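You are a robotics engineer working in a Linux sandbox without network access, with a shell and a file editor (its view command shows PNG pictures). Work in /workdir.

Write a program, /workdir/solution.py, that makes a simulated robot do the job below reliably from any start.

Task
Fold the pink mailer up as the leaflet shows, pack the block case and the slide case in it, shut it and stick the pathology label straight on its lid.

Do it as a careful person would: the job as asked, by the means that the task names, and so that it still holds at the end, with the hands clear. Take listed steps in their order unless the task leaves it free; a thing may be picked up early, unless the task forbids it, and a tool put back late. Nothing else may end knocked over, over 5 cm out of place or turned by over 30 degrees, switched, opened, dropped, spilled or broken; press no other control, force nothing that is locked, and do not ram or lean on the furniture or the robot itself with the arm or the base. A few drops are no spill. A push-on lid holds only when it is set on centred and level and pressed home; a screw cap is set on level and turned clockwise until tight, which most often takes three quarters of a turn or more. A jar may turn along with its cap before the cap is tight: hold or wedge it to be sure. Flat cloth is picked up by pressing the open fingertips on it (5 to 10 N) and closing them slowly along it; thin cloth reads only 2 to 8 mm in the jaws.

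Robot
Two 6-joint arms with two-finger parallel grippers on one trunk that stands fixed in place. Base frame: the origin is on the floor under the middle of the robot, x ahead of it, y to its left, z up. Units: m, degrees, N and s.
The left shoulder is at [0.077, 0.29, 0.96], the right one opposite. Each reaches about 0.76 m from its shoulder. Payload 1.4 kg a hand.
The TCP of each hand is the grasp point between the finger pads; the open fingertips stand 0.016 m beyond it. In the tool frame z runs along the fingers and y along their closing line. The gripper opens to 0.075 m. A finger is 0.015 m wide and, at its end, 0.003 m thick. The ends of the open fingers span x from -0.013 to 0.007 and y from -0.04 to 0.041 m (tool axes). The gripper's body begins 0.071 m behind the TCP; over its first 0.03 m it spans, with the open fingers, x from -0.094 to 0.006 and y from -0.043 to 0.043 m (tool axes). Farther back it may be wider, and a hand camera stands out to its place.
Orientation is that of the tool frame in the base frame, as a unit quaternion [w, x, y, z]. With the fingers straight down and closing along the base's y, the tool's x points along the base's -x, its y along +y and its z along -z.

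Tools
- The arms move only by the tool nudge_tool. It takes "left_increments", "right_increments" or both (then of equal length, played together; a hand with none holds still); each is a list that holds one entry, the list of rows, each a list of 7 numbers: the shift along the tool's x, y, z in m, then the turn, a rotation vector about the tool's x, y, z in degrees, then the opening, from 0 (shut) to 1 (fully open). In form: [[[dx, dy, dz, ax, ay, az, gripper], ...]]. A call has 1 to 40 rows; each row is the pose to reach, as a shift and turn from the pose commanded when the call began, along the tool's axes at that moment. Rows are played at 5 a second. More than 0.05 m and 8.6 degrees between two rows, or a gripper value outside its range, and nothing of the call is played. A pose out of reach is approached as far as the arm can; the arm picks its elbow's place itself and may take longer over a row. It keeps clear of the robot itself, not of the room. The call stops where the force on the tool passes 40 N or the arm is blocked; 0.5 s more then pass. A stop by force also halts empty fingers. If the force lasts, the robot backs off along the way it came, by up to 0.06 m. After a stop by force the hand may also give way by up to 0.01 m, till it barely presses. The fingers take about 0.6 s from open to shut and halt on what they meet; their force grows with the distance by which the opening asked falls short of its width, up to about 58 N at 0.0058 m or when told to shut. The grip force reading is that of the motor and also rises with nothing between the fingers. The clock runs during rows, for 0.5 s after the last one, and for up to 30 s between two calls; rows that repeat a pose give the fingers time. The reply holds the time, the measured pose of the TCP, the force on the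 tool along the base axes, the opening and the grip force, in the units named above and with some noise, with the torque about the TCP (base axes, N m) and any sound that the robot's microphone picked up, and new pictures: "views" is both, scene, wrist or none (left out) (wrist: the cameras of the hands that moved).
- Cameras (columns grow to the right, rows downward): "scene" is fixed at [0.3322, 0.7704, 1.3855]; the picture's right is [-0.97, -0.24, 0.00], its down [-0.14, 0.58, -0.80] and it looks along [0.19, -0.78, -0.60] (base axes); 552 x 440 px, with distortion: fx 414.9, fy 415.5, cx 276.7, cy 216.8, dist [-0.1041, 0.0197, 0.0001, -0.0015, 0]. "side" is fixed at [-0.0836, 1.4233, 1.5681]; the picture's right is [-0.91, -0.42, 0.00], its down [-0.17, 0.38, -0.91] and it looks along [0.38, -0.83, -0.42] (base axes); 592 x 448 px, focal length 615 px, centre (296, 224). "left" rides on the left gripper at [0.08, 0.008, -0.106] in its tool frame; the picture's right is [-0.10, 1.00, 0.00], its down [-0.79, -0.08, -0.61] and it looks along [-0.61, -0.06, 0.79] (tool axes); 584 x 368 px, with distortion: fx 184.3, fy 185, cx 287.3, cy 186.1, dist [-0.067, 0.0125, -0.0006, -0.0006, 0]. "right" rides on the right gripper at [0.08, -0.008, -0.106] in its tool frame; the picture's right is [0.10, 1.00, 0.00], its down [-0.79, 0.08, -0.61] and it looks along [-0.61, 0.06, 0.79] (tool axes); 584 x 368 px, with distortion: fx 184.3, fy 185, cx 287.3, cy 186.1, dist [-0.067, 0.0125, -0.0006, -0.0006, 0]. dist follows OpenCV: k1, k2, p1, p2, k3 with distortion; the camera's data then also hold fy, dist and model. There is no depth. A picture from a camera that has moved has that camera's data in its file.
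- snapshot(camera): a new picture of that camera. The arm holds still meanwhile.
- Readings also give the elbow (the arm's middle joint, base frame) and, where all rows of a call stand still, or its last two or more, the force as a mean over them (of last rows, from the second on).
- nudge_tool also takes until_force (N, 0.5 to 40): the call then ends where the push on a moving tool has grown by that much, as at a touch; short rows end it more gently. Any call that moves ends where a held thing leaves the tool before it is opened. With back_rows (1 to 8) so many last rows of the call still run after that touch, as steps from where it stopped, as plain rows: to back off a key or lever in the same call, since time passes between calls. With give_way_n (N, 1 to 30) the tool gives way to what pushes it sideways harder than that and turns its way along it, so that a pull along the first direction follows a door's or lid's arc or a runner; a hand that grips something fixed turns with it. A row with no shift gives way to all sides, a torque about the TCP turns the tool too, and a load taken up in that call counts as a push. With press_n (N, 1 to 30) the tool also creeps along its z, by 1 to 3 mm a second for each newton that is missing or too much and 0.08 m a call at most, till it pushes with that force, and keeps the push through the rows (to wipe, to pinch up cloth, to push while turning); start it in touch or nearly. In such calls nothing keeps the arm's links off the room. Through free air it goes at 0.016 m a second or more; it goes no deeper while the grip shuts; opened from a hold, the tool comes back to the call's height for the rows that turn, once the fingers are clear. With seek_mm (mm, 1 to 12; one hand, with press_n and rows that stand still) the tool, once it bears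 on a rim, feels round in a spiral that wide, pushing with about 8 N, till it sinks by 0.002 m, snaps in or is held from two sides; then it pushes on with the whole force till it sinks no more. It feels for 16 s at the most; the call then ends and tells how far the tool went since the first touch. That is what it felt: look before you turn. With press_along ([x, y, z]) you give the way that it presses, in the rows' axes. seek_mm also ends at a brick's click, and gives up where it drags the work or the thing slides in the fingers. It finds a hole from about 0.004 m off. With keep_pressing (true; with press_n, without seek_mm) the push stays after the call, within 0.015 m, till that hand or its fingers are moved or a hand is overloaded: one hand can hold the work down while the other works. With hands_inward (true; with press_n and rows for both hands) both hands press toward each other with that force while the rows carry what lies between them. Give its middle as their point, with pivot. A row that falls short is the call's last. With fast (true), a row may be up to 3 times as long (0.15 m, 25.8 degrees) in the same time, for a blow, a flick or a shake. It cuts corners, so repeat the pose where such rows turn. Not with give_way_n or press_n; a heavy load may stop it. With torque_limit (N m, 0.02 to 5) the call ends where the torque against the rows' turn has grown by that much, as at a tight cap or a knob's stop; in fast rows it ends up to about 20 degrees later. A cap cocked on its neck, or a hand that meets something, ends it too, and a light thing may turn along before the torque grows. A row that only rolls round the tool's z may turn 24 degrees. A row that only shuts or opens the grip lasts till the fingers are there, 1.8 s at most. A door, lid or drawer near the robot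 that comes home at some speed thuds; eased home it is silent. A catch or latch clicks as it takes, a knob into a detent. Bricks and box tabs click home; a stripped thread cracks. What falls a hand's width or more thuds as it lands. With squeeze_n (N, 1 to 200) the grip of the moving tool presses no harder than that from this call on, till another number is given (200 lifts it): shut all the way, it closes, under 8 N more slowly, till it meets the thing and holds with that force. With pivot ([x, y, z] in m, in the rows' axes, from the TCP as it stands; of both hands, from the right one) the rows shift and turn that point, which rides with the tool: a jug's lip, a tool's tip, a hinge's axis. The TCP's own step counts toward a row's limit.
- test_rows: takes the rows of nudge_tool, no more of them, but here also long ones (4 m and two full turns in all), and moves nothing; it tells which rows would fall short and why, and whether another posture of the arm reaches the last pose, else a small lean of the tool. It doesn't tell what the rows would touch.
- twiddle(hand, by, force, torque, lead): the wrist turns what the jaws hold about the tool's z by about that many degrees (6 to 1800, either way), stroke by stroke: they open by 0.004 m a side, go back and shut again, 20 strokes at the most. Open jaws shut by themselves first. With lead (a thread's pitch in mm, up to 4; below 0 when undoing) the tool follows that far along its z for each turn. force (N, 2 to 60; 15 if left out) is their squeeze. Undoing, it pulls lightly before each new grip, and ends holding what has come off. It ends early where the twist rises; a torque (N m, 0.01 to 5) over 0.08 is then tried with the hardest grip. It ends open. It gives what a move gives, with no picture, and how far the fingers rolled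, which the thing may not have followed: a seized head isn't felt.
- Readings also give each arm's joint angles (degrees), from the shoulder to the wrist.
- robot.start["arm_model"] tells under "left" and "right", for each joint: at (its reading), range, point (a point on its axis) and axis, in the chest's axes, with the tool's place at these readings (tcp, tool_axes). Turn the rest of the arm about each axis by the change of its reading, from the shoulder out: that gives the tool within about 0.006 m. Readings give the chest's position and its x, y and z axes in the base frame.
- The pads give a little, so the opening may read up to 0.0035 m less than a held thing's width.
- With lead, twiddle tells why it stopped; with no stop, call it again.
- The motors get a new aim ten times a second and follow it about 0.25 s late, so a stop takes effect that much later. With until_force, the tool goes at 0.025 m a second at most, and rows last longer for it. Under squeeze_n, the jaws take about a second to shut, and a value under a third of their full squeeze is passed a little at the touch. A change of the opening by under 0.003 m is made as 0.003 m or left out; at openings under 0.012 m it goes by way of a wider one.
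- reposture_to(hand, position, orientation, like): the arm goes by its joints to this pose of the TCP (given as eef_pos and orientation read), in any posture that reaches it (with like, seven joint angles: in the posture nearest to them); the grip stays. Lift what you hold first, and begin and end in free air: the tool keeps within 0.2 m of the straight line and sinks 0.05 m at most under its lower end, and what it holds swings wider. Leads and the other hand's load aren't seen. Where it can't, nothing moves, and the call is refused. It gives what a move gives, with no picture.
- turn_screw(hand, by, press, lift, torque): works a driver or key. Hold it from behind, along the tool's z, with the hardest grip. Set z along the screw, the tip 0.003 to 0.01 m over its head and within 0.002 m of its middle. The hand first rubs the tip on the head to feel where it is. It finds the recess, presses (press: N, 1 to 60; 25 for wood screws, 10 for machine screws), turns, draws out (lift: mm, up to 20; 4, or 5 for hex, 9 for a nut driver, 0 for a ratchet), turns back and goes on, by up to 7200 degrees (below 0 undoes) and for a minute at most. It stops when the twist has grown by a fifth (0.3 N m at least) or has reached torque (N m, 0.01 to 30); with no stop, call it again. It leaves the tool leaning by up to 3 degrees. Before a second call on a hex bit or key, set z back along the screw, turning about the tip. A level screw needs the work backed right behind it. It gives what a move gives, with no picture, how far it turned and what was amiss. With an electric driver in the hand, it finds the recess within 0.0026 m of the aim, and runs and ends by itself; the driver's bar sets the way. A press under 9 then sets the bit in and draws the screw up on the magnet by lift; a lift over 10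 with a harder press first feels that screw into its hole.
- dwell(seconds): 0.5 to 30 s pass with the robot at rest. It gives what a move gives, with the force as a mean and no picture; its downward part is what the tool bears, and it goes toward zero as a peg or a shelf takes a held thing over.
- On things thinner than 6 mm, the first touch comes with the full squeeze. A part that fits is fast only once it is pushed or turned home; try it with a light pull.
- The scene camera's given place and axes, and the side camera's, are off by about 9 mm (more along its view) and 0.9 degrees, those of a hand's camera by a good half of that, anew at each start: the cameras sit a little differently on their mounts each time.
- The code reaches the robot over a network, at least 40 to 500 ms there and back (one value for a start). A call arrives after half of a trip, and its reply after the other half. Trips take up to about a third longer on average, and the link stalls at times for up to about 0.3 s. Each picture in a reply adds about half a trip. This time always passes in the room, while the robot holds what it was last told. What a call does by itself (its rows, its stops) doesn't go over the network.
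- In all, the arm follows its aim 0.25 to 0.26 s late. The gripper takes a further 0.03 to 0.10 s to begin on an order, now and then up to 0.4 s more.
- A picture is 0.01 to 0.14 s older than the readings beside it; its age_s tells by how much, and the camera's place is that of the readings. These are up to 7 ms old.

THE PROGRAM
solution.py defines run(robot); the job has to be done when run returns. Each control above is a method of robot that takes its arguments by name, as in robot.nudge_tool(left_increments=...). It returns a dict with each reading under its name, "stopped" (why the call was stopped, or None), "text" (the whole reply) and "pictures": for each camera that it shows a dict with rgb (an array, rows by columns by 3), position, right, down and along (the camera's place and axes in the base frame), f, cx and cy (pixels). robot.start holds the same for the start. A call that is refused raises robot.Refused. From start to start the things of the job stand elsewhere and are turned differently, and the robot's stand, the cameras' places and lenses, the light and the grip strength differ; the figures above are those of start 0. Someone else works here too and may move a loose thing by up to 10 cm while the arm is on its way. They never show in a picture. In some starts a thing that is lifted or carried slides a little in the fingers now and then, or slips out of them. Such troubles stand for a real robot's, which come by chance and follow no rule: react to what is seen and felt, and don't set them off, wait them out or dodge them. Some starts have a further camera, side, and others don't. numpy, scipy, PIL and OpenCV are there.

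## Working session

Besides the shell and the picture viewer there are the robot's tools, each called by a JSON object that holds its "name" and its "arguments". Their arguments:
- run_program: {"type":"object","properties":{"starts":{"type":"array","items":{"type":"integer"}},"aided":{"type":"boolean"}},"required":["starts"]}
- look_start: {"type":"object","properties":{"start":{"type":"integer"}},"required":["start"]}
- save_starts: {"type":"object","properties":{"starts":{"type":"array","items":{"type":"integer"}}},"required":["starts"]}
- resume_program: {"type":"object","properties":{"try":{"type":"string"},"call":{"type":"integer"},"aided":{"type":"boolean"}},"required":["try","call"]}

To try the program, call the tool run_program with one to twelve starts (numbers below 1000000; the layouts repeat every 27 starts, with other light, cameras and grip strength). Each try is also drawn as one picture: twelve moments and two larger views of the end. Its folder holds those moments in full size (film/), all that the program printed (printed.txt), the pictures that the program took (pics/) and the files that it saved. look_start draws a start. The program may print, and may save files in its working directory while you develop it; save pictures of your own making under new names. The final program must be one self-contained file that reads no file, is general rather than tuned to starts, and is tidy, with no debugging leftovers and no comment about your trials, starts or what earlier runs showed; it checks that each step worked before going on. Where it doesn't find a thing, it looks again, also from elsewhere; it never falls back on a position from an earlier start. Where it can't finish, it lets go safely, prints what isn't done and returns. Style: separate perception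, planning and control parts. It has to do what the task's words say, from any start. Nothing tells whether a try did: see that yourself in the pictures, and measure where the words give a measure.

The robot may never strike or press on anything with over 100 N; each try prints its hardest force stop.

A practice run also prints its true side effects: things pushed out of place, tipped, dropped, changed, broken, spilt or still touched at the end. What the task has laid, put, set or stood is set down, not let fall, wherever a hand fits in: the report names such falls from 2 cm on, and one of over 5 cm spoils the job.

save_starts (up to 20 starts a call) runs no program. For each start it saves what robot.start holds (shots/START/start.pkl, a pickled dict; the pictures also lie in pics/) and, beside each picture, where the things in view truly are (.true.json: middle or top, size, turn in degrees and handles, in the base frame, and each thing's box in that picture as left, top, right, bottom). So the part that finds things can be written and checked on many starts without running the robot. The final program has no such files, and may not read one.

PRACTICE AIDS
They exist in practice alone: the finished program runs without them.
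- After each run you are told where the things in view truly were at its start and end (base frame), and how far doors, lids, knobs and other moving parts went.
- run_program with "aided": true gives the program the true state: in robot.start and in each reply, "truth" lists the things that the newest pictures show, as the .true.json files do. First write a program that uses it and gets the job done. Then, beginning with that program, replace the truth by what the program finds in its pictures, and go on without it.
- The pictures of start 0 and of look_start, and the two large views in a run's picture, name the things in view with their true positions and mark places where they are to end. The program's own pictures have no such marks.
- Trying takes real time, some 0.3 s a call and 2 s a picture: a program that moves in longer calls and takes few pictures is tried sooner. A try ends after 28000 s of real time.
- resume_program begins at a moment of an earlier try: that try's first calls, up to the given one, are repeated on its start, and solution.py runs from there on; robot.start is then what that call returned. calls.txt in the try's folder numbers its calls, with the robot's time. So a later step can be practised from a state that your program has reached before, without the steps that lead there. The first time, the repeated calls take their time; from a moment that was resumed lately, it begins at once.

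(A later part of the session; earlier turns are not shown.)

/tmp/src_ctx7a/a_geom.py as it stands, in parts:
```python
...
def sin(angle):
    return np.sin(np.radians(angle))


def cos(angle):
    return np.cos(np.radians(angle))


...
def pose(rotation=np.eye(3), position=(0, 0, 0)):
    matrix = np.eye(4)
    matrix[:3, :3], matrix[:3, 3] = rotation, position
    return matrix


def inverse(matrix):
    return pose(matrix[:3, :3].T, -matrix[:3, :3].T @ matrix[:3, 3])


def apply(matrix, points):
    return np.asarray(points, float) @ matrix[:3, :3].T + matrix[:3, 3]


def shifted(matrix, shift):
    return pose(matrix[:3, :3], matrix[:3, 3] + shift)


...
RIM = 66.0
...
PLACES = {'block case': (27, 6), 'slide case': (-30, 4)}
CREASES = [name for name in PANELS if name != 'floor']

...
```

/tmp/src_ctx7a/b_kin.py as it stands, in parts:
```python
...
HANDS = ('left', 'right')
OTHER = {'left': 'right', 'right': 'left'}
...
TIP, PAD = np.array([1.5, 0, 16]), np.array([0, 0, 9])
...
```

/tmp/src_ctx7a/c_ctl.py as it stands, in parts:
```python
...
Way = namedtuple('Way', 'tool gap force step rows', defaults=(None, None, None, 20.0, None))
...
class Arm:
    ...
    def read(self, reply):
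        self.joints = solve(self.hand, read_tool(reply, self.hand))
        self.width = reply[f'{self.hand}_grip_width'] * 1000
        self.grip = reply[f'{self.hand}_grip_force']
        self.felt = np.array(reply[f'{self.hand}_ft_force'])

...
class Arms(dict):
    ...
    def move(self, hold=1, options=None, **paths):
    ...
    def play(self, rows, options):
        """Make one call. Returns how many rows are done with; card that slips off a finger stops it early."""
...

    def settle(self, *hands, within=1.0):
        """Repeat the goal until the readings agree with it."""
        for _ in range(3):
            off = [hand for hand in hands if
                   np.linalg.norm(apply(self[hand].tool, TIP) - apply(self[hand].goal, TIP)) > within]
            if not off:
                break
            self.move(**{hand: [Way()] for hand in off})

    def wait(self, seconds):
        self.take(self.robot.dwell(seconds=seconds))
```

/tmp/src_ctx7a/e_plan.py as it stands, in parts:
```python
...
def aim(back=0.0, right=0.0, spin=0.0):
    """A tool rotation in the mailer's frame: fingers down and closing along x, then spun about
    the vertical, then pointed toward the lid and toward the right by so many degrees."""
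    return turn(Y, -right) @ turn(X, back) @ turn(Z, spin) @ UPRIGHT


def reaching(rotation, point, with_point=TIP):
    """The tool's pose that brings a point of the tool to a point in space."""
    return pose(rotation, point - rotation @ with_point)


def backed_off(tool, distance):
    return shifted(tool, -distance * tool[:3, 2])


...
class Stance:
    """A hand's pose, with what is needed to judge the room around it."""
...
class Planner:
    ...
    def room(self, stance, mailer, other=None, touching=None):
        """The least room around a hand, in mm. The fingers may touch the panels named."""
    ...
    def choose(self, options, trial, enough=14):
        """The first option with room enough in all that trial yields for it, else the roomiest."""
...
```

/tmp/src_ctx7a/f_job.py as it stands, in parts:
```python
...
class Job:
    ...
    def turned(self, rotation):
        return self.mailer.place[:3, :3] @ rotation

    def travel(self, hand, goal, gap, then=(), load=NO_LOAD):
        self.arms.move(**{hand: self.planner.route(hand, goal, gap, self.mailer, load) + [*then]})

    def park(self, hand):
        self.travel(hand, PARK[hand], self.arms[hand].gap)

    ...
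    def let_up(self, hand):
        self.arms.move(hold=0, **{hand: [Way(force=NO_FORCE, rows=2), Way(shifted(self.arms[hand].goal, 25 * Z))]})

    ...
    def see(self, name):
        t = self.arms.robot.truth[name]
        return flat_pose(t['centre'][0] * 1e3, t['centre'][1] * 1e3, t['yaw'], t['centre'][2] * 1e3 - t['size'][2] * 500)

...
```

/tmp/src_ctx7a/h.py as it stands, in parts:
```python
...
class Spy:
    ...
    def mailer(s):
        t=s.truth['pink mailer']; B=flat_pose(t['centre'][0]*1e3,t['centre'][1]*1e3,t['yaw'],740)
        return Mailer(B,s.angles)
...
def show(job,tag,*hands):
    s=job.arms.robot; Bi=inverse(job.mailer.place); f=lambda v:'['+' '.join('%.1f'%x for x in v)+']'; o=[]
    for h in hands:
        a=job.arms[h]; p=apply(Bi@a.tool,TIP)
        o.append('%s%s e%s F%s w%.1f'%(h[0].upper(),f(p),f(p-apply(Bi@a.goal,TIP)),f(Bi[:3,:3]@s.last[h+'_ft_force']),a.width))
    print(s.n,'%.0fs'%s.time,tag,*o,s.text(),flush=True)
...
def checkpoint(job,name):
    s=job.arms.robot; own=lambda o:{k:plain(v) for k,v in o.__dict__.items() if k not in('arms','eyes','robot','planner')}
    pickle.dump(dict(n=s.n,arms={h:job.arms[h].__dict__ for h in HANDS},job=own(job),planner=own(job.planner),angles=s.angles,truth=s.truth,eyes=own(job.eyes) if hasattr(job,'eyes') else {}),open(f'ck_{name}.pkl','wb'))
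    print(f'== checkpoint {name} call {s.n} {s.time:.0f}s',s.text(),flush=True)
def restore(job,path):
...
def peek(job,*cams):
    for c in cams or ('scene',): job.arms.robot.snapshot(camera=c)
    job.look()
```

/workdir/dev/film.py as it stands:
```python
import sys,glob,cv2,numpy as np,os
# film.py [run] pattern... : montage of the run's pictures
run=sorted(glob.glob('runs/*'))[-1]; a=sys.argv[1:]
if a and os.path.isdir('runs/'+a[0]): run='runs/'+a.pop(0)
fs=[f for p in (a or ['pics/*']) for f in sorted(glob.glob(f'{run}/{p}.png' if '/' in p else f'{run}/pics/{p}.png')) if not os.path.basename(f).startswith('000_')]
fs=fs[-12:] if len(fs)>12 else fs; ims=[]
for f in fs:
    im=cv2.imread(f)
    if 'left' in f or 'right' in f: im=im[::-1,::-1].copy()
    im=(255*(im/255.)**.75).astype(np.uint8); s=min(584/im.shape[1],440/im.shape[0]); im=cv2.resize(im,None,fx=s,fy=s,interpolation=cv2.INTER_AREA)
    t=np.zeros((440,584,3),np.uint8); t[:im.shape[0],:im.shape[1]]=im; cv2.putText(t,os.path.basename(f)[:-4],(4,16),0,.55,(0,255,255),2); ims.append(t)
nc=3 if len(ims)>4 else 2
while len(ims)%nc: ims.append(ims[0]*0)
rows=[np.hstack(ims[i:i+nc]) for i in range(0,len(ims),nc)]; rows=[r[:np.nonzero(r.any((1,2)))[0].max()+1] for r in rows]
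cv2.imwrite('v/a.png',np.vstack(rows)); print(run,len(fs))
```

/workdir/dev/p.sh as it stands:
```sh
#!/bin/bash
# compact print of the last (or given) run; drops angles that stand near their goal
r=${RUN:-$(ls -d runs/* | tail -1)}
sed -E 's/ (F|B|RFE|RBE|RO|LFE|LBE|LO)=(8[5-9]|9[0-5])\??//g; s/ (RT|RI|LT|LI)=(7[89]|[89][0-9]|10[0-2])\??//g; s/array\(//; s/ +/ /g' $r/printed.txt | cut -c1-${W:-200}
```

View /workdir/v/a.png

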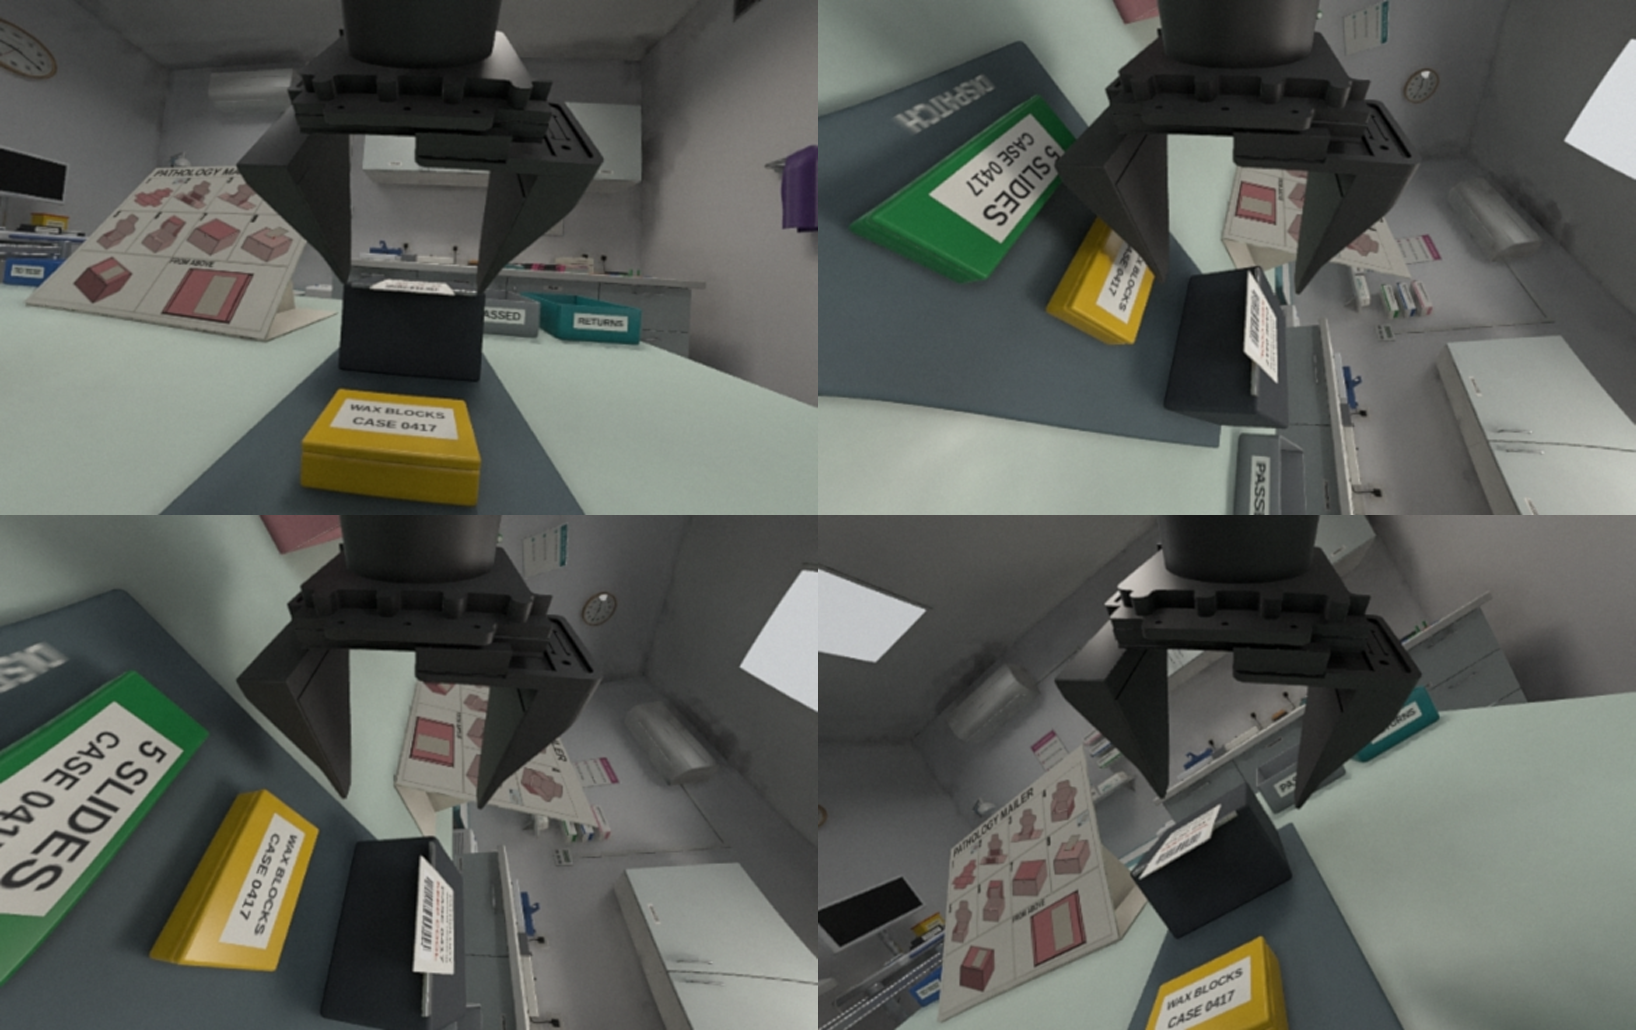

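```bash
cd /workdir && cat >> src/f_job.py <<'E'

    def take_label(self, hand='right'):
        """Pinch the label's overhanging end and peel it off the feeder."""
        label = self.see('pathology label')
        grip = label @ reaching(aim(60, 0, 90), (0, 13 - LABEL[1] / 2, 0))
        around = shifted(grip, label[:3, :3] @ (0, -2, -4))
        self.travel(hand, backed_off(around, 40), 30.0, then=[Way(around, step=8)])
        self.arms.settle(hand)
        peek(self, hand); show(self, 'around', hand)
        self.arms.move(**{hand: [Way(grip, 0.0, rows=3), Way(rows=2)]})
        peek(self, hand); show(self, 'gripped', hand); print(self.arms.robot.truth['pathology label'])
        for back, up in ((2, 12), (12, 30), (35, 55), (50, 80)):
            self.arms.move(**{hand: [Way(shifted(grip, label[:3, :3] @ (0, -back, up)), step=6)]})
            peek(self, hand); show(self, 'peel', hand); print(self.arms.robot.truth['pathology label'])
E
python3 - <<'E'
s=open('/workdir/src/a_geom.py').read()
s=s.replace("CREASES = [","LABEL = (60, 85)\nLABEL_PLACE = (20, 0)\nCREASES = [")
open('/workdir/src/a_geom.py','w').write(s)
E
cat > dev/m1.py <<'E'
def run(robot):
    job=Job(Spy(robot)); restore(job,'052_start20/ck_shut'); A=job.arms
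    L=job.see('pathology label'); job.planner.obstacles=[(L@pose(position=(0,40,-37)),[50,55,37])]
    job.park('left')
    job.take_label()
    B=job.mailer.place
    job.travel('right',B@reaching(aim(55,0,90),(20,-30,135)),0.0)
    job.travel('left',B@reaching(aim(0,45,90),(-50,0,150)),0.0)
    peek(job,'left','right','scene'); show(job,'hover','right'); print(A.robot.truth['pathology label']); checkpoint(job,'label')
E
./mk dev/m1.py && timeout 200 python3 dev/fake.py 20 | cut -c1-150 | tail -22
```

```text
283 12s around R[293.7 229.7 79.0] e[0.0 -0.0 -0.0] F[0.4 0.4 0.0] w30.0 M(408 65 2|-91 t0) F=89 B=91 Lid=92? Tk=88? RFE=89 RBE=89? RO=90 RT=95 RI=84 
285 14s gripped R[293.5 231.7 83.0] e[0.0 -0.0 0.0] F[0.4 0.4 0.0] w2.0 M(408 65 2|-91 t0) F=89 B=91 Lid=92? Tk=88? RFE=89 RBE=89? RO=90 RT=95 RI=84 R
{'name': 'pathology label', 'centre': [0.664, -0.231, 0.823], 'size': [0.06, 0.085, 0.0], 'yaw': -87.0, 'tilt': 0, 'foot_top_z': [0.822, 0.824]}
287 15s peel R[293.7 229.7 95.0] e[0.0 0.0 0.0] F[0.4 0.4 0.0] w2.0 M(408 65 2|-91 t0) F=89 B=91 Lid=92? Tk=88? RFE=89 RBE=89? RO=90 RT=95 RI=84 RW=95
{'name': 'pathology label', 'centre': [0.664, -0.231, 0.823], 'size': [0.06, 0.085, 0.0], 'yaw': -87.0, 'tilt': 0, 'foot_top_z': [0.822, 0.824]}
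289 17s peel R[294.4 219.7 113.0] e[-0.0 -0.0 -0.0] F[0.4 0.4 0.0] w2.0 M(408 65 2|-91 t0) F=89 B=91 Lid=92? Tk=88? RFE=89 RBE=89? RO=90 RT=95 RI=84 R
{'name': 'pathology label', 'centre': [0.664, -0.231, 0.823], 'size': [0.06, 0.085, 0.0], 'yaw': -87.0, 'tilt': 0, 'foot_top_z': [0.822, 0.824]}
291 19s peel R[296.0 196.8 138.0] e[0.0 -0.0 -0.0] F[0.4 0.4 0.0] w2.0 M(408 65 2|-91 t0) F=89 B=91 Lid=92? Tk=88? RFE=89 RBE=89? RO=90 RT=95 RI=84 RW
{'name': 'pathology label', 'centre': [0.664, -0.231, 0.823], 'size': [0.06, 0.085, 0.0], 'yaw': -87.0, 'tilt': 0, 'foot_top_z': [0.822, 0.824]}
293 21s peel R[297.0 181.8 163.0] e[0.0 -0.0 -0.0] F[0.4 0.4 0.0] w2.0 M(408 65 2|-91 t0) F=89 B=91 Lid=92? Tk=88? RFE=89 RBE=89? RO=90 RT=95 RI=84 RW
{'name': 'pathology label', 'centre': [0.664, -0.231, 0.823], 'size': [0.06, 0.085, 0.0], 'yaw': -87.0, 'tilt': 0, 'foot_top_z': [0.822, 0.824]}
298 30s hover R[20.0 -30.0 135.0] e[0.0 0.0 0.0] F[0.4 0.4 0.0] w2.0 M(408 65 2|-91 t0) F=89 B=91 Lid=92? Tk=88? RFE=89 RBE=89? RO=90 RT=95 RI=84 RW=9
{'name': 'pathology label', 'centre': [0.664, -0.231, 0.823], 'size': [0.06, 0.085, 0.0], 'yaw': -87.0, 'tilt': 0, 'foot_top_z': [0.822, 0.824]}
== checkpoint label call 298 30s M(408 65 2|-91 t0) F=89 B=91 Lid=92? Tk=88? RFE=89 RBE=89? RO=90 RT=95 RI=84 RW=95? LFE=90 LBE=90 LO=90 LT=79 LI=100 
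```

{"name": "resume_program", "arguments": {"try": "052_start20", "call": 280, "aided": true}}

```text
start 20: the program ran to its end; ended at 709 s after 21 calls; force stops 0; side effects: post label is still touched; picture: runs/053_start20/film.png
truly, at the start (base frame, m): pink mailer middle [0.389, 0.033, 0.741], turned -87.0 degrees; block case middle [0.563, -0.236, 0.758], turned -87.0 degrees; pink mailer inside top [0.393, 0.034, 0.743], turned -87.0 degrees; slide case middle [0.491, -0.24, 0.757], turned -87.0 degrees; pathology label middle [0.664, -0.231, 0.823], turned -87.0 degrees; pink mailer front wall middle [0.306, 0.029, 0.741], turned to 0.0 degrees (shut 90.0, open 0.0); pink mailer left front ear middle [0.303, 0.132, 0.741], turned to -0.0 degrees (shut 90.0, open 0.0); pink mailer right front ear middle [0.312, -0.073, 0.741], turned to -0.0 degrees (shut 90.0, open 0.0); pink mailer left outer wall middle [0.384, 0.148, 0.741], turned to -0.0 degrees (shut 90.0, open 0.0); pink mailer right outer wall middle [0.395, -0.081, 0.741], turned to -0.0 degrees (shut 90.0, open 0.0); pink mailer right inner wall middle [0.398, -0.15, 0.741], turned to -0.0 degrees (shut 90.0, open 0.0); pink mailer left wall top middle [0.382, 0.183, 0.741], turned to -0.0 degrees (shut 90.0, open 0.0); pink mailer right wall top middle [0.396, -0.116, 0.741], turned to -0.0 degrees (shut 90.0, open 0.0); pink mailer back wall middle [0.472, 0.037, 0.741], turned to -0.0 degrees (shut 90.0, open 0.0); pink mailer left inner wall middle [0.38, 0.217, 0.741], turned to -0.0 degrees (shut 90.0, open 0.0); pink mailer left back ear middle [0.466, 0.14, 0.741], turned to 0.0 degrees (shut 90.0, open 0.0)
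truly, at the end (base frame, m): pink mailer middle [0.408, 0.065, 0.742], turned -91.0 degrees; pathology label middle [0.397, 0.046, 0.852], turned -91.0 degrees; pink mailer left wall top middle [0.409, 0.145, 0.805], turned to 79.3 degrees (shut 90.0, open 0.0); pink mailer lid middle [0.408, 0.065, 0.802], turned to 91.5 degrees (shut 90.0, open 0.0); pink mailer front wall middle [0.356, 0.066, 0.773], turned to 89.2 degrees (shut 90.0, open 0.0); pink mailer tuck flap middle [0.359, 0.066, 0.772], turned to 88.1 degrees (shut 90.0, open 0.0); pink mailer right wall top middle [0.406, -0.015, 0.804], turned to 94.8 degrees (shut 90.0, open 0.0); pink mailer left lid wing middle [0.41, 0.133, 0.78], turned to 100.9 degrees (shut 90.0, open 0.0); pink mailer left inner wall middle [0.409, 0.141, 0.775], turned to 99.9 degrees (shut 90.0, open 0.0); pink mailer right lid wing middle [0.408, -0.005, 0.779], turned to 95.1 degrees (shut 90.0, open 0.0); pink mailer left outer wall middle [0.409, 0.149, 0.773], turned to 89.7 degrees (shut 90.0, open 0.0); pink mailer right front ear middle [0.377, -0.014, 0.772], turned to 89.4 degrees (shut 90.0, open 0.0); pink mailer right inner wall middle [0.406, -0.011, 0.773], turned to 84.5 degrees (shut 90.0, open 0.0); pink mailer right outer wall middle [0.406, -0.018, 0.773], turned to 89.6 degrees (shut 90.0, open 0.0); pink mailer back wall middle [0.459, 0.064, 0.773], turned to 91.2 degrees (shut 90.0, open 0.0); dispatch board middle [0.613, -0.233, 0.744], turned -87.0 degrees
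truly, parts that move: pink mailer front wall turns from 90 (shut) to 0 (open) degrees: 0 at the start, 0 to 89.5 on the way, 89.2 at the end; pink mailer left front ear turns from 90 (shut) to 0 (open) degrees: -0 at the start, -0 to -0 on the way, -0 at the end; pink mailer right front ear turns from 90 (shut) to 0 (open) degrees: -0 at the start, -0 to 89.4 on the way, 89.4 at the end; pink mailer left outer wall turns from 90 (shut) to 0 (open) degrees: -0 at the start, -0 to 89.7 on the way, 89.7 at the end; pink mailer right outer wall turns from 90 (shut) to 0 (open) degrees: -0 at the start, -0 to 89.8 on the way, 89.6 at the end; pink mailer right inner wall turns from 90 (shut) to 0 (open) degrees: -0 at the start, -0 to 95.3 on the way, 84.5 at the end; pink mailer left wall top turns from 90 (shut) to 0 (open) degrees: -0 at the start, -0 to 79.3 on the way, 79.3 at the end; pink mailer right wall top turns from 90 (shut) to 0 (open) degrees: -0 at the start, -0 to 94.9 on the way, 94.8 at the end
286 685s around R[293.9 227.7 76.7] e[0.2 -2.0 -2.3] F[0.5 -2.1 0.6] w30.0 M(408 65 2|-91 t0) F=89? B=91? Lid=92 Tk=88? RFE=89? RBE=89? RO=90 RT=95 RI=84 RW=95 LFE=90? LBE=90? LO=90 LT=79 LI=100 LW=101
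288 688s gripped R[294.4 234.3 95.8] e[0.9 2.6 12.8] F[0.4 -1.3 -0.1] w0.3 M(408 65 2|-91 t0) F=89? B=91? Lid=92 Tk=88? RFE=89? RBE=89? RO=90 RT=95 RI=84 RW=95 LFE=90? LBE=90? LO=90 LT=79 LI=100 LW=101
{'name': 'pathology label', 'centre': [0.669, -0.231, 0.833], 'size': [0.06, 0.085, 0.0], 'yaw': -87.0, 'tilt': 11, 'foot_top_z': [0.823, 0.843]}
290 690s peel R[292.9 230.4 92.8] e[-0.8 0.7 -2.2] F[-0.6 1.4 -0.6] w0.3 M(408 65 2|-91 t0) F=89? B=91? Lid=92 Tk=88? RFE=89? RBE=89? RO=90 RT=95 RI=84 RW=95 LFE=90? LBE=90? LO=90 LT=79 LI=100 LW=101
{'name': 'pathology label', 'centre': [0.666, -0.23, 0.831], 'size': [0.06, 0.085, 0.0], 'yaw': -87.0, 'tilt': 4, 'foot_top_z': [0.823, 0.84]}
292 692s peel R[293.8 219.5 110.1] e[-0.6 -0.3 -2.9] F[-0.5 2.4 -1.8] w0.3 M(408 65 2|-91 t0) F=89? B=91? Lid=92 Tk=88? RFE=89? RBE=89? RO=90 RT=95 RI=84 RW=95 LFE=90? LBE=90? LO=90 LT=79 LI=100 LW=101
{'name': 'pathology label', 'centre': [0.653, -0.233, 0.84], 'size': [0.06, 0.085, 0.0], 'yaw': -87.0, 'tilt': 22, 'foot_top_z': [0.823, 0.857]}
294 695s peel R[296.2 198.0 135.9] e[0.2 1.2 -2.1] F[0.5 1.8 -0.6] w0.3 M(408 65 2|-91 t0) F=89? B=91? Lid=92 Tk=88? RFE=89? RBE=89? RO=90 RT=95 RI=84 RW=95 LFE=90? LBE=90? LO=90 LT=79 LI=100 LW=101
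{'name': 'pathology label', 'centre': [0.627, -0.236, 0.858], 'size': [0.06, 0.085, 0.0], 'yaw': -87.0, 'tilt': 36, 'foot_top_z': [0.833, 0.882]}
296 698s peel R[297.7 182.9 162.3] e[0.7 1.1 -0.7] F[0.4 1.2 -1.5] w0.3 M(408 65 2|-91 t0) F=89? B=91? Lid=92 Tk=88? RFE=89? RBE=89? RO=90 RT=95 RI=84 RW=95 LFE=90? LBE=90? LO=90 LT=79 LI=100 LW=101
{'name': 'pathology label', 'centre': [0.612, -0.236, 0.885], 'size': [0.06, 0.085, 0.0], 'yaw': -87.0, 'tilt': 36, 'foot_top_z': [0.86, 0.909]}
301 707s hover R[18.0 -34.8 133.7] e[-2.0 -4.8 -1.3] F[1.9 -1.2 0.4] w0.3 M(408 65 2|-91 t0) F=89 B=91 Lid=92 Tk=88 RFE=89 RBE=89? RO=90 RT=95 RI=84 RW=95 LFE=90? LBE=90? LO=90 LT=79 LI=100 LW=101
{'name': 'pathology label', 'centre': [0.397, 0.046, 0.852], 'size': [0.06, 0.085, 0.0], 'yaw': -91.0, 'tilt': 41, 'foot_top_z': [0.824, 0.879]}
== checkpoint label call 301 707s M(408 65 2|-91 t0) F=89 B=91 Lid=92 Tk=88 RFE=89 RBE=89? RO=90 RT=95 RI=84 RW=95 LFE=90? LBE=90? LO=90 LT=79 LI=100 LW=101
```

```bash
cd /workdir && python3 dev/film.py '*'
```

```text
runs/053_start20 10
```

View /workdir/v/a.png

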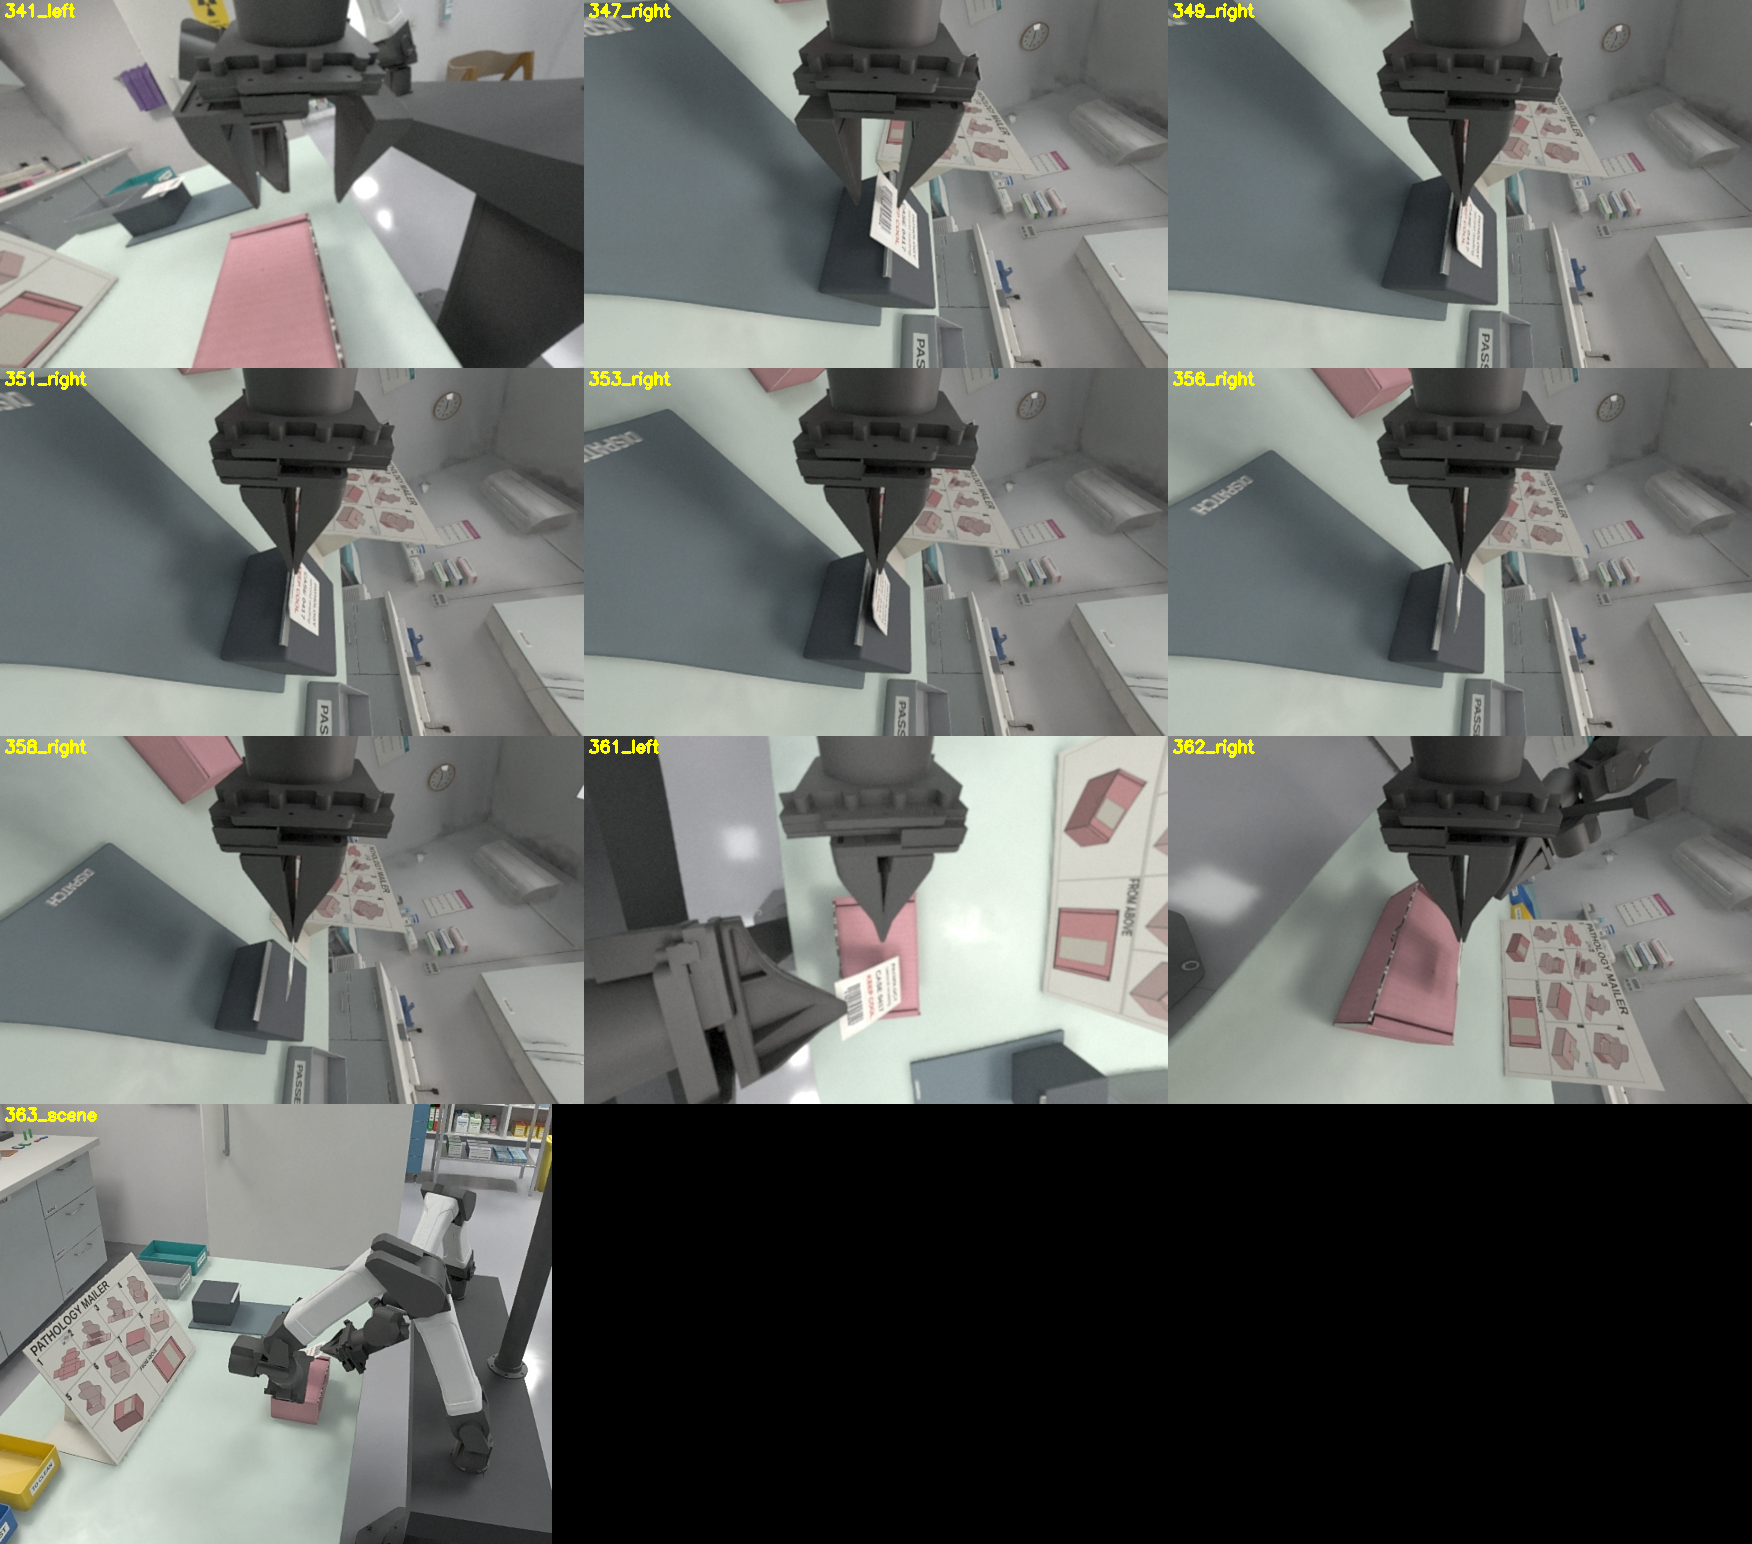

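```bash
cd /workdir && python3 - <<'E'
s=open('src/c_ctl.py').read()
s=s.replace('''    def settle(self,''','''    def jaws(self, hand, gap, rows=2, **options):
        """Open or shut the jaws and leave the arm as it is."""
        self[hand].gap = gap
        self.play([{hand: (self[hand].command, gap)}] * rows, options)

    def settle(self,''')
open('src/c_ctl.py','w').write(s)
E
cat >> src/f_job.py <<'E'

    def lay_label(self, free, hand='right'):
        """Set the label's far end on the lid, roll the rest down, and let go while the other hand presses it."""
        other, pitch, place = OTHER[hand], 55, self.mailer.place
        x, far = LABEL_PLACE[0], LABEL_PLACE[1] + LABEL[1] / 2
        droop = 90 - pitch + 6

        def held(slope, gap=0.0):
            reach = free * np.interp(slope, (0, droop), (0.985, 1))
            tip = (x, far - reach * cos(slope), RIM + reach * sin(slope))
            return place @ reaching(aim(pitch, 0, 90), tip, (TIP[0], -np.sign(aim(pitch, 0, 90)[2, 1]) * gap / 2, TIP[2]))

        def tell(tag):
            peek(self, *HANDS); show(self, tag, *HANDS); t = self.arms.robot.truth['pathology label']
            print('     label', apply(inverse(place), np.multiply(t['centre'], 1000)), t['yaw'], t['tilt'], t['foot_top_z'])

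        def trial(rotation):
            presser = Stance(other, place @ reaching(rotation, (x, 12, RIM)), 0.0, -6 * Z)
            holder = Stance(hand, held(3))
            yield self.planner.room(presser, self.mailer, holder, ('lid',))

        rotation, = self.planner.choose([(aim(back, inward, -spin),) for back, inward, spin in
                                         product((0, -12, 12), (35, 45, 25), (0, 45, 90))], trial)
        self.arms.move(**{hand: [Way(shifted(held(droop), 10 * Z), step=6)]})
        self.arms.settle(hand); tell('above')
        self.arms.move(**{hand: [Way(held(droop), step=3), Way(held(droop - 8), step=3)]}); tell('touch')
        self.arms.move(**{hand: [Way(held(slope), step=5) for slope in (25, 18, 12, 7, 3)]}); tell('down')
        press = place @ reaching(rotation, (x, 25, RIM))
        self.travel(other, shifted(press, 25 * Z), 0.0, then=[Way(press, step=7), Way(force=-6 * Z, rows=2)]); tell('press')
        along = self.turned(Y)
        self.arms.move(**{other: [Way(shifted(press, -25 * along), force=-6 * Z - 2 * along, step=6), Way(force=-6 * Z, rows=1)]}); tell('wiped')
        self.arms.move(**{hand: [Way(held(3, 12), 12.0, rows=3)]}); tell('open')
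        self.arms.move(**{hand: [Way(shifted(held(3, 12), -20 * along), step=4)]}); tell('back')
        self.arms.move(**{hand: [Way(shifted(held(3, 12), -40 * along + 20 * Z), step=6)]}); tell('away')
        self.park(hand)
        self.arms.move(**{other: [Way(shifted(press, -66 * along), force=-6 * Z - 2 * along, step=6), Way(force=-6 * Z, rows=1)]}); tell('wiped')
        self.let_up(other); tell('up')
E
cat > dev/m1.py <<'E'
def run(robot):
    job=Job(Spy(robot)); restore(job,'053_start20/ck_label'); A=job.arms
    job.lay_label(72)
    B=job.mailer.place
    job.travel('left',B@reaching(aim(0,45,90),(-50,0,130)),0.0); A.wait(10)
    peek(job,'left','scene'); print(A.robot.truth['pathology label']); checkpoint(job,'laid')
E
./mk dev/m1.py && timeout 200 python3 dev/fake.py 20 | cut -c1-150 | grep -v label | tail -22
```

```text
   choose 20 [array([[-0.8, -0. ,  0.6],
       [-0. ,  1. ,  0. ],
       [-0.6, -0. , -0.8]])] (0, array([171., 182.,  20., 101.,  40.,  72., 200.,  24.]))
304 4s above L[-50.0 0.0 150.0] e[0.0 -0.0 0.0] F[-1.1 -0.3 0.4] w2.0 R[20.0 -11.8 123.2] e[-0.0 -0.0 0.0] F[0.4 0.4 0.0] w2.0 M(408 65 2|-91 t0) F=89
307 6s touch L[-50.0 0.0 150.0] e[0.0 -0.0 0.0] F[-1.1 -0.3 0.4] w2.0 R[20.0 -17.7 105.1] e[-0.0 -0.0 0.0] F[0.4 0.4 0.0] w2.0 M(408 65 2|-91 t0) F=89
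310 9s down L[-50.0 0.0 150.0] e[0.0 -0.0 0.0] F[-1.1 -0.3 0.4] w2.0 R[20.0 -28.4 69.7] e[-0.0 0.0 -0.0] F[0.4 0.4 0.0] w2.0 M(408 65 2|-91 t0) F=89 B
313 17s press L[20.0 25.0 66.0] e[0.0 0.0 -0.0] F[-1.1 -0.3 0.4] w2.0 R[20.0 -28.4 69.7] e[-0.0 0.0 -0.0] F[0.4 0.4 0.0] w2.0 M(408 65 2|-91 t0) F=89 
316 20s wiped L[20.0 -0.0 66.0] e[0.0 -0.0 0.0] F[-1.1 -0.3 0.4] w2.0 R[20.0 -28.4 69.7] e[-0.0 0.0 -0.0] F[0.4 0.4 0.0] w2.0 M(408 65 2|-91 t0) F=89 
319 21s open L[20.0 -0.0 66.0] e[0.0 -0.0 0.0] F[-1.1 -0.3 0.4] w2.0 R[20.0 -25.0 74.6] e[0.0 -0.0 0.0] F[0.4 0.4 0.0] w12.0 M(408 65 2|-91 t0) F=89 B
322 23s back L[20.0 -0.0 66.0] e[0.0 -0.0 0.0] F[-1.1 -0.3 0.4] w2.0 R[20.0 -45.0 74.6] e[-0.0 -0.0 -0.0] F[0.4 0.4 0.0] w12.0 M(408 65 2|-91 t0) F=89
325 25s away L[20.0 -0.0 66.0] e[0.0 -0.0 0.0] F[-1.1 -0.3 0.4] w2.0 R[20.0 -65.0 94.6] e[0.0 -0.0 0.0] F[0.4 0.4 0.0] w12.0 M(408 65 2|-91 t0) F=89 BTraceback (most recent call last):
  File "/workdir/dev/fake.py", line 36, in <module>
    G['FAKE']=f; G['run'](f)
                 ~~~~~~~~^^^
  File "solution.py", line 1315, in run
    job.lay_label(72)
    ~~~~~~~~~~~~~^^^^
  File "solution.py", line 1248, in lay_label
    self.park(hand)
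    ~~~~~~~~~^^^^^^
  File "solution.py", line 746, in park
    self.travel(hand, PARK[hand], self.arms[hand].gap)
    ~~~~~~~~~~~^^^^^^^^^^^^^^^^^^^^^^^^^^^^^^^^^^^^^^^
  File "solution.py", line 743, in travel
    self.arms.move(**{hand: self.planner.route(hand, goal, gap, self.mailer, load) + [*then]})
                            ~~~~~~~~~~~~~~~~~~^^^^^^^^^^^^^^^^^^^^^^^^^^^^^^^^^^^^
  File "solution.py", line 718, in route
    raise Failure(f'no free way for the {hand} hand')
sol.Failure: no free way for the right hand
```

```bash
cd /workdir && python3 - <<'E'
s=open('src/f_job.py').read()
s=s.replace("""tell('away')
        self.park(hand)
""","""tell('away')
        self.arms.move(**{hand: [Way(shifted(held(3, 12), self.turned((90, -40, 40))))]})
""")
open('src/f_job.py','w').write(s)
E
./mk dev/m1.py && timeout 200 python3 dev/fake.py 20 | cut -c1-150 | grep -v label | tail -4
```

```text
325 25s away L[20.0 -0.0 66.0] e[0.0 -0.0 0.0] F[-1.1 -0.3 0.4] w2.0 R[20.0 -65.0 94.6] e[0.0 -0.0 0.0] F[0.4 0.4 0.0] w12.0 M(408 65 2|-91 t0) F=89 B
329 29s wiped L[20.0 -41.0 66.0] e[-0.0 -0.0 -0.0] F[-1.1 -0.3 0.4] w2.0 R[110.0 -65.0 114.6] e[-0.0 0.0 0.0] F[0.4 0.4 0.0] w12.0 M(408 65 2|-91 t0) 
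332 31s up L[20.0 -41.0 91.0] e[0.0 0.0 0.0] F[-1.1 -0.3 0.4] w2.0 R[110.0 -65.0 114.6] e[-0.0 0.0 0.0] F[0.4 0.4 0.0] w12.0 M(408 65 2|-91 t0) F=89 B
== checkpoint laid call 336 47s M(408 65 2|-91 t0) F=89 B=91 Lid=92? Tk=88? RFE=89 RBE=89? RO=90 RT=95 RI=84 RW=95? LFE=90 LBE=90 LO=90 LT=79 LI=100 L
```

{"name": "resume_program", "arguments": {"try": "053_start20", "call": 301, "aided": true}}

```text
start 20: the program ran to its end; ended at 771 s after 38 calls; force stops 0; side effects: none; picture: runs/054_start20/film.png
truly, at the start (base frame, m): pink mailer middle [0.389, 0.033, 0.741], turned -87.0 degrees; block case middle [0.563, -0.236, 0.758], turned -87.0 degrees; pink mailer inside top [0.393, 0.034, 0.743], turned -87.0 degrees; slide case middle [0.491, -0.24, 0.757], turned -87.0 degrees; pathology label middle [0.664, -0.231, 0.823], turned -87.0 degrees; pink mailer front wall middle [0.306, 0.029, 0.741], turned to 0.0 degrees (shut 90.0, open 0.0); pink mailer left front ear middle [0.303, 0.132, 0.741], turned to -0.0 degrees (shut 90.0, open 0.0); pink mailer right front ear middle [0.312, -0.073, 0.741], turned to -0.0 degrees (shut 90.0, open 0.0); pink mailer left outer wall middle [0.384, 0.148, 0.741], turned to -0.0 degrees (shut 90.0, open 0.0); pink mailer right outer wall middle [0.395, -0.081, 0.741], turned to -0.0 degrees (shut 90.0, open 0.0); pink mailer right inner wall middle [0.398, -0.15, 0.741], turned to -0.0 degrees (shut 90.0, open 0.0); pink mailer left wall top middle [0.382, 0.183, 0.741], turned to -0.0 degrees (shut 90.0, open 0.0); pink mailer right wall top middle [0.396, -0.116, 0.741], turned to -0.0 degrees (shut 90.0, open 0.0); pink mailer back wall middle [0.472, 0.037, 0.741], turned to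 -0.0 degrees (shut 90.0, open 0.0); pink mailer left inner wall middle [0.38, 0.217, 0.741], turned to -0.0 degrees (shut 90.0, open 0.0); pink mailer left back ear middle [0.466, 0.14, 0.741], turned to 0.0 degrees (shut 90.0, open 0.0)
truly, at the end (base frame, m): pink mailer middle [0.363, 0.065, 0.741], turned -92.0 degrees; pink mailer inside top [0.367, 0.065, 0.743], turned -92.0 degrees; pathology label middle [0.367, 0.041, 0.805], turned -92.0 degrees; pink mailer right wall top middle [0.361, -0.015, 0.804], turned to 94.7 degrees (shut 90.0, open 0.0); pink mailer left wall top middle [0.366, 0.145, 0.805], turned to 79.3 degrees (shut 90.0, open 0.0); pink mailer right lid wing middle [0.362, -0.005, 0.779], turned to 95.1 degrees (shut 90.0, open 0.0); pink mailer right outer wall middle [0.361, -0.018, 0.773], turned to 89.6 degrees (shut 90.0, open 0.0); pink mailer right inner wall middle [0.361, -0.011, 0.773], turned to 84.6 degrees (shut 90.0, open 0.0); pink mailer lid middle [0.364, 0.065, 0.802], turned to 91.5 degrees (shut 90.0, open 0.0); pink mailer left lid wing middle [0.367, 0.133, 0.78], turned to 100.9 degrees (shut 90.0, open 0.0); pink mailer left inner wall middle [0.366, 0.141, 0.775], turned to 99.9 degrees (shut 90.0, open 0.0); pink mailer left outer wall middle [0.366, 0.149, 0.773], turned to 89.7 degrees (shut 90.0, open 0.0); pink mailer back wall middle [0.414, 0.063, 0.773], turned to 91.2 degrees (shut 90.0, open 0.0); pink mailer front wall middle [0.311, 0.067, 0.773], turned to 89.2 degrees (shut 90.0, open 0.0); dispatch board middle [0.613, -0.233, 0.744], turned -87.0 degrees; dispatch leaflet middle [0.819, 0.146, 0.873], turned -93.0 degrees
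truly, parts that move: pink mailer front wall turns from 90 (shut) to 0 (open) degrees: 0 at the start, 0 to 89.3 on the way, 89.2 at the end; pink mailer left front ear turns from 90 (shut) to 0 (open) degrees: -0 at the start, -0 to -0 on the way, -0 at the end; pink mailer right front ear turns from 90 (shut) to 0 (open) degrees: -0 at the start, -0 to 89.4 on the way, 89.4 at the end; pink mailer left outer wall turns from 90 (shut) to 0 (open) degrees: -0 at the start, -0 to 89.7 on the way, 89.7 at the end; pink mailer right outer wall turns from 90 (shut) to 0 (open) degrees: -0 at the start, -0 to 89.6 on the way, 89.6 at the end; pink mailer right inner wall turns from 90 (shut) to 0 (open) degrees: -0 at the start, -0 to 84.6 on the way, 84.6 at the end; pink mailer left wall top turns from 90 (shut) to 0 (open) degrees: -0 at the start, -0 to 79.3 on the way, 79.3 at the end; pink mailer right wall top turns from 90 (shut) to 0 (open) degrees: -0 at the start, -0 to 94.8 on the way, 94.7 at the end
LT=79 LI=100 LW=101?
     label [23.9  6.4 72. ] -91.0 3 [0.803, 0.82]
316 732s press L[18.3 22.8 65.0] e[-1.7 -3.2 -1.0] F[-1.6 -1.1 8.4] w0.0 R[21.3 -26.4 73.6] e[1.4 1.0 3.9] F[-0.0 2.2 1.9] w0.3 M(407 65 1|-91 t0) F=89 B=91 Lid=92 Tk=88 RFE=89 RBE=89? RO=90 RT=95 RI=84 RW=95 LFE=90? LBE=90? LO=90 LT=79 LI=100 LW=101
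     label [23.9  5.4 71. ] -92.0 3 [0.803, 0.82]
319 735s wiped L[17.4 13.1 65.7] e[-2.6 12.1 -0.3] F[0.4 3.0 4.8] w0.0 R[21.2 -26.9 74.0] e[1.3 0.5 4.3] F[0.0 -0.2 2.3] w0.3 M(407 65 1|-91 t0) F=89 B=91 Lid=92 Tk=88 RFE=89 RBE=89? RO=90 RT=95 RI=85 RW=95 LFE=90? LBE=90? LO=90 LT=79 LI=100 LW=101
     label [23.9  5.4 71. ] -92.0 3 [0.803, 0.82]
322 738s open L[17.4 12.6 65.6] e[-2.6 11.6 -0.4] F[0.1 3.0 3.4] w0.0 R[19.9 -25.8 72.5] e[-0.1 -1.8 -2.1] F[0.1 -0.7 -0.5] w11.5 M(407 65 1|-91 t0) F=89 B=91 Lid=92 Tk=88 RFE=89 RBE=89? RO=90 RT=95 RI=85 RW=95 LFE=90? LBE=90? LO=90 LT=79 LI=100 LW=101
     label [23.9  3.4 68. ] -92.0 3 [0.803, 0.813]
325 741s back L[17.4 12.5 65.7] e[-2.6 11.5 -0.3] F[0.5 2.4 3.8] w0.0 R[20.4 -44.0 71.5] e[0.4 -0.0 -3.2] F[-1.8 1.1 -1.3] w11.5 M(407 65 1|-91 t0) F=89 B=91 Lid=92 Tk=88 RFE=89 RBE=89? RO=90 RT=95 RI=85 RW=95 LFE=90? LBE=90? LO=90 LT=79 LI=100 LW=101
     label [24.   2.4 65. ] -92.0 3 [0.803, 0.806]
328 744s away L[17.4 12.5 65.6] e[-2.6 11.5 -0.4] F[1.3 2.7 3.4] w0.0 R[21.3 -64.1 91.2] e[1.3 -0.2 -3.4] F[-2.1 1.5 -1.0] w11.5 M(407 65 1|-91 t0) F=89 B=91 Lid=92 Tk=88 RFE=89 RBE=89? RO=90 RT=95 RI=85 RW=95 LFE=90? LBE=90? LO=90 LT=79 LI=100 LW=101
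     label [24.   2.4 65. ] -92.0 3 [0.803, 0.806]
332 749s wiped L[17.6 -33.3 65.8] e[-2.4 6.7 -0.2] F[-0.0 2.1 4.1] w0.0 R[110.4 -64.9 115.7] e[0.4 -0.9 1.1] F[-1.6 -0.6 -0.5] w11.5 M(407 65 1|-91 t0) F=89 B=91 Lid=92 Tk=88 RFE=89? RBE=89? RO=90 RT=95 RI=85 RW=95 LFE=90? LBE=90? LO=90 LT=79 LI=100 LW=101
     label [ 24.7 -40.6  65. ] -92.0 3 [0.803, 0.806]
335 752s up L[19.6 -36.0 89.7] e[-0.4 4.0 -1.3] F[0.4 0.6 0.1] w0.0 R[110.6 -64.8 115.7] e[0.6 -0.8 1.1] F[-1.5 0.3 -0.8] w11.5 M(407 65 1|-91 t0) F=89 B=91 Lid=92 Tk=88 RFE=89? RBE=89? RO=90 RT=95 RI=85 RW=95 LFE=90? LBE=90? LO=90 LT=79 LI=100 LW=101
     label [ 24.7 -40.6  65. ] -92.0 3 [0.803, 0.806]
{'name': 'pathology label', 'centre': [0.367, 0.041, 0.805], 'size': [0.06, 0.085, 0.0], 'yaw': -92.0, 'tilt': 3, 'foot_top_z': [0.803, 0.806]}
== checkpoint laid call 339 770s M(363 65 1|-92 t0) F=89 B=91 Lid=92 Tk=88? RFE=89? RBE=89? RO=90 RT=95 RI=85 RW=95 LFE=90? LBE=90? LO=90 LT=79 LI=100 LW=101
```

```bash
cd /workdir && W=150 dev/p.sh | head -9; python3 dev/film.py '*left' 
```

```text
 choose 20 [[[-0.8, -0. , 0.6],
 [-0. , 1. , 0. ],
 [-0.6, -0. , -0.8]])] (0, [171., 182., 20., 101., 40., 72., 200., 24.]))
307 714s above L[-50.0 0.4 146.0] e[-0.0 0.4 -4.0] F[-0.7 -0.2 0.4] w0.0 R[21.2 -12.7 122.1] e[1.2 -0.8 -1.2] F[-1.8 0.1 -0.4] w0.3 M(408 65 2|-91 t0)
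 label [ 20.8 10.4 100. ] -91.0 41 [0.813, 0.868]
310 718s touch L[-49.9 0.5 145.8] e[0.1 0.5 -4.2] F[0.1 0.1 0.9] w0.0 R[20.1 -16.9 104.0] e[0.1 0.8 -1.1] F[0.8 0.0 1.5] w0.3 M(408 65 2|-91 t0) Lid=9
 label [22.8 12.4 88. ] -91.0 30 [0.806, 0.85]
313 722s down L[-49.8 1.3 145.5] e[0.2 0.3 -4.5] F[-0.3 0.2 0.7] w0.0 R[21.2 -26.2 73.8] e[1.2 1.2 4.1] F[0.7 0.6 2.0] w0.3 M(407 65 1|-91 t0) Lid=92 
 label [23.9 6.4 72. ] -91.0 3 [0.803, 0.82]
runs/054_start20 11
```

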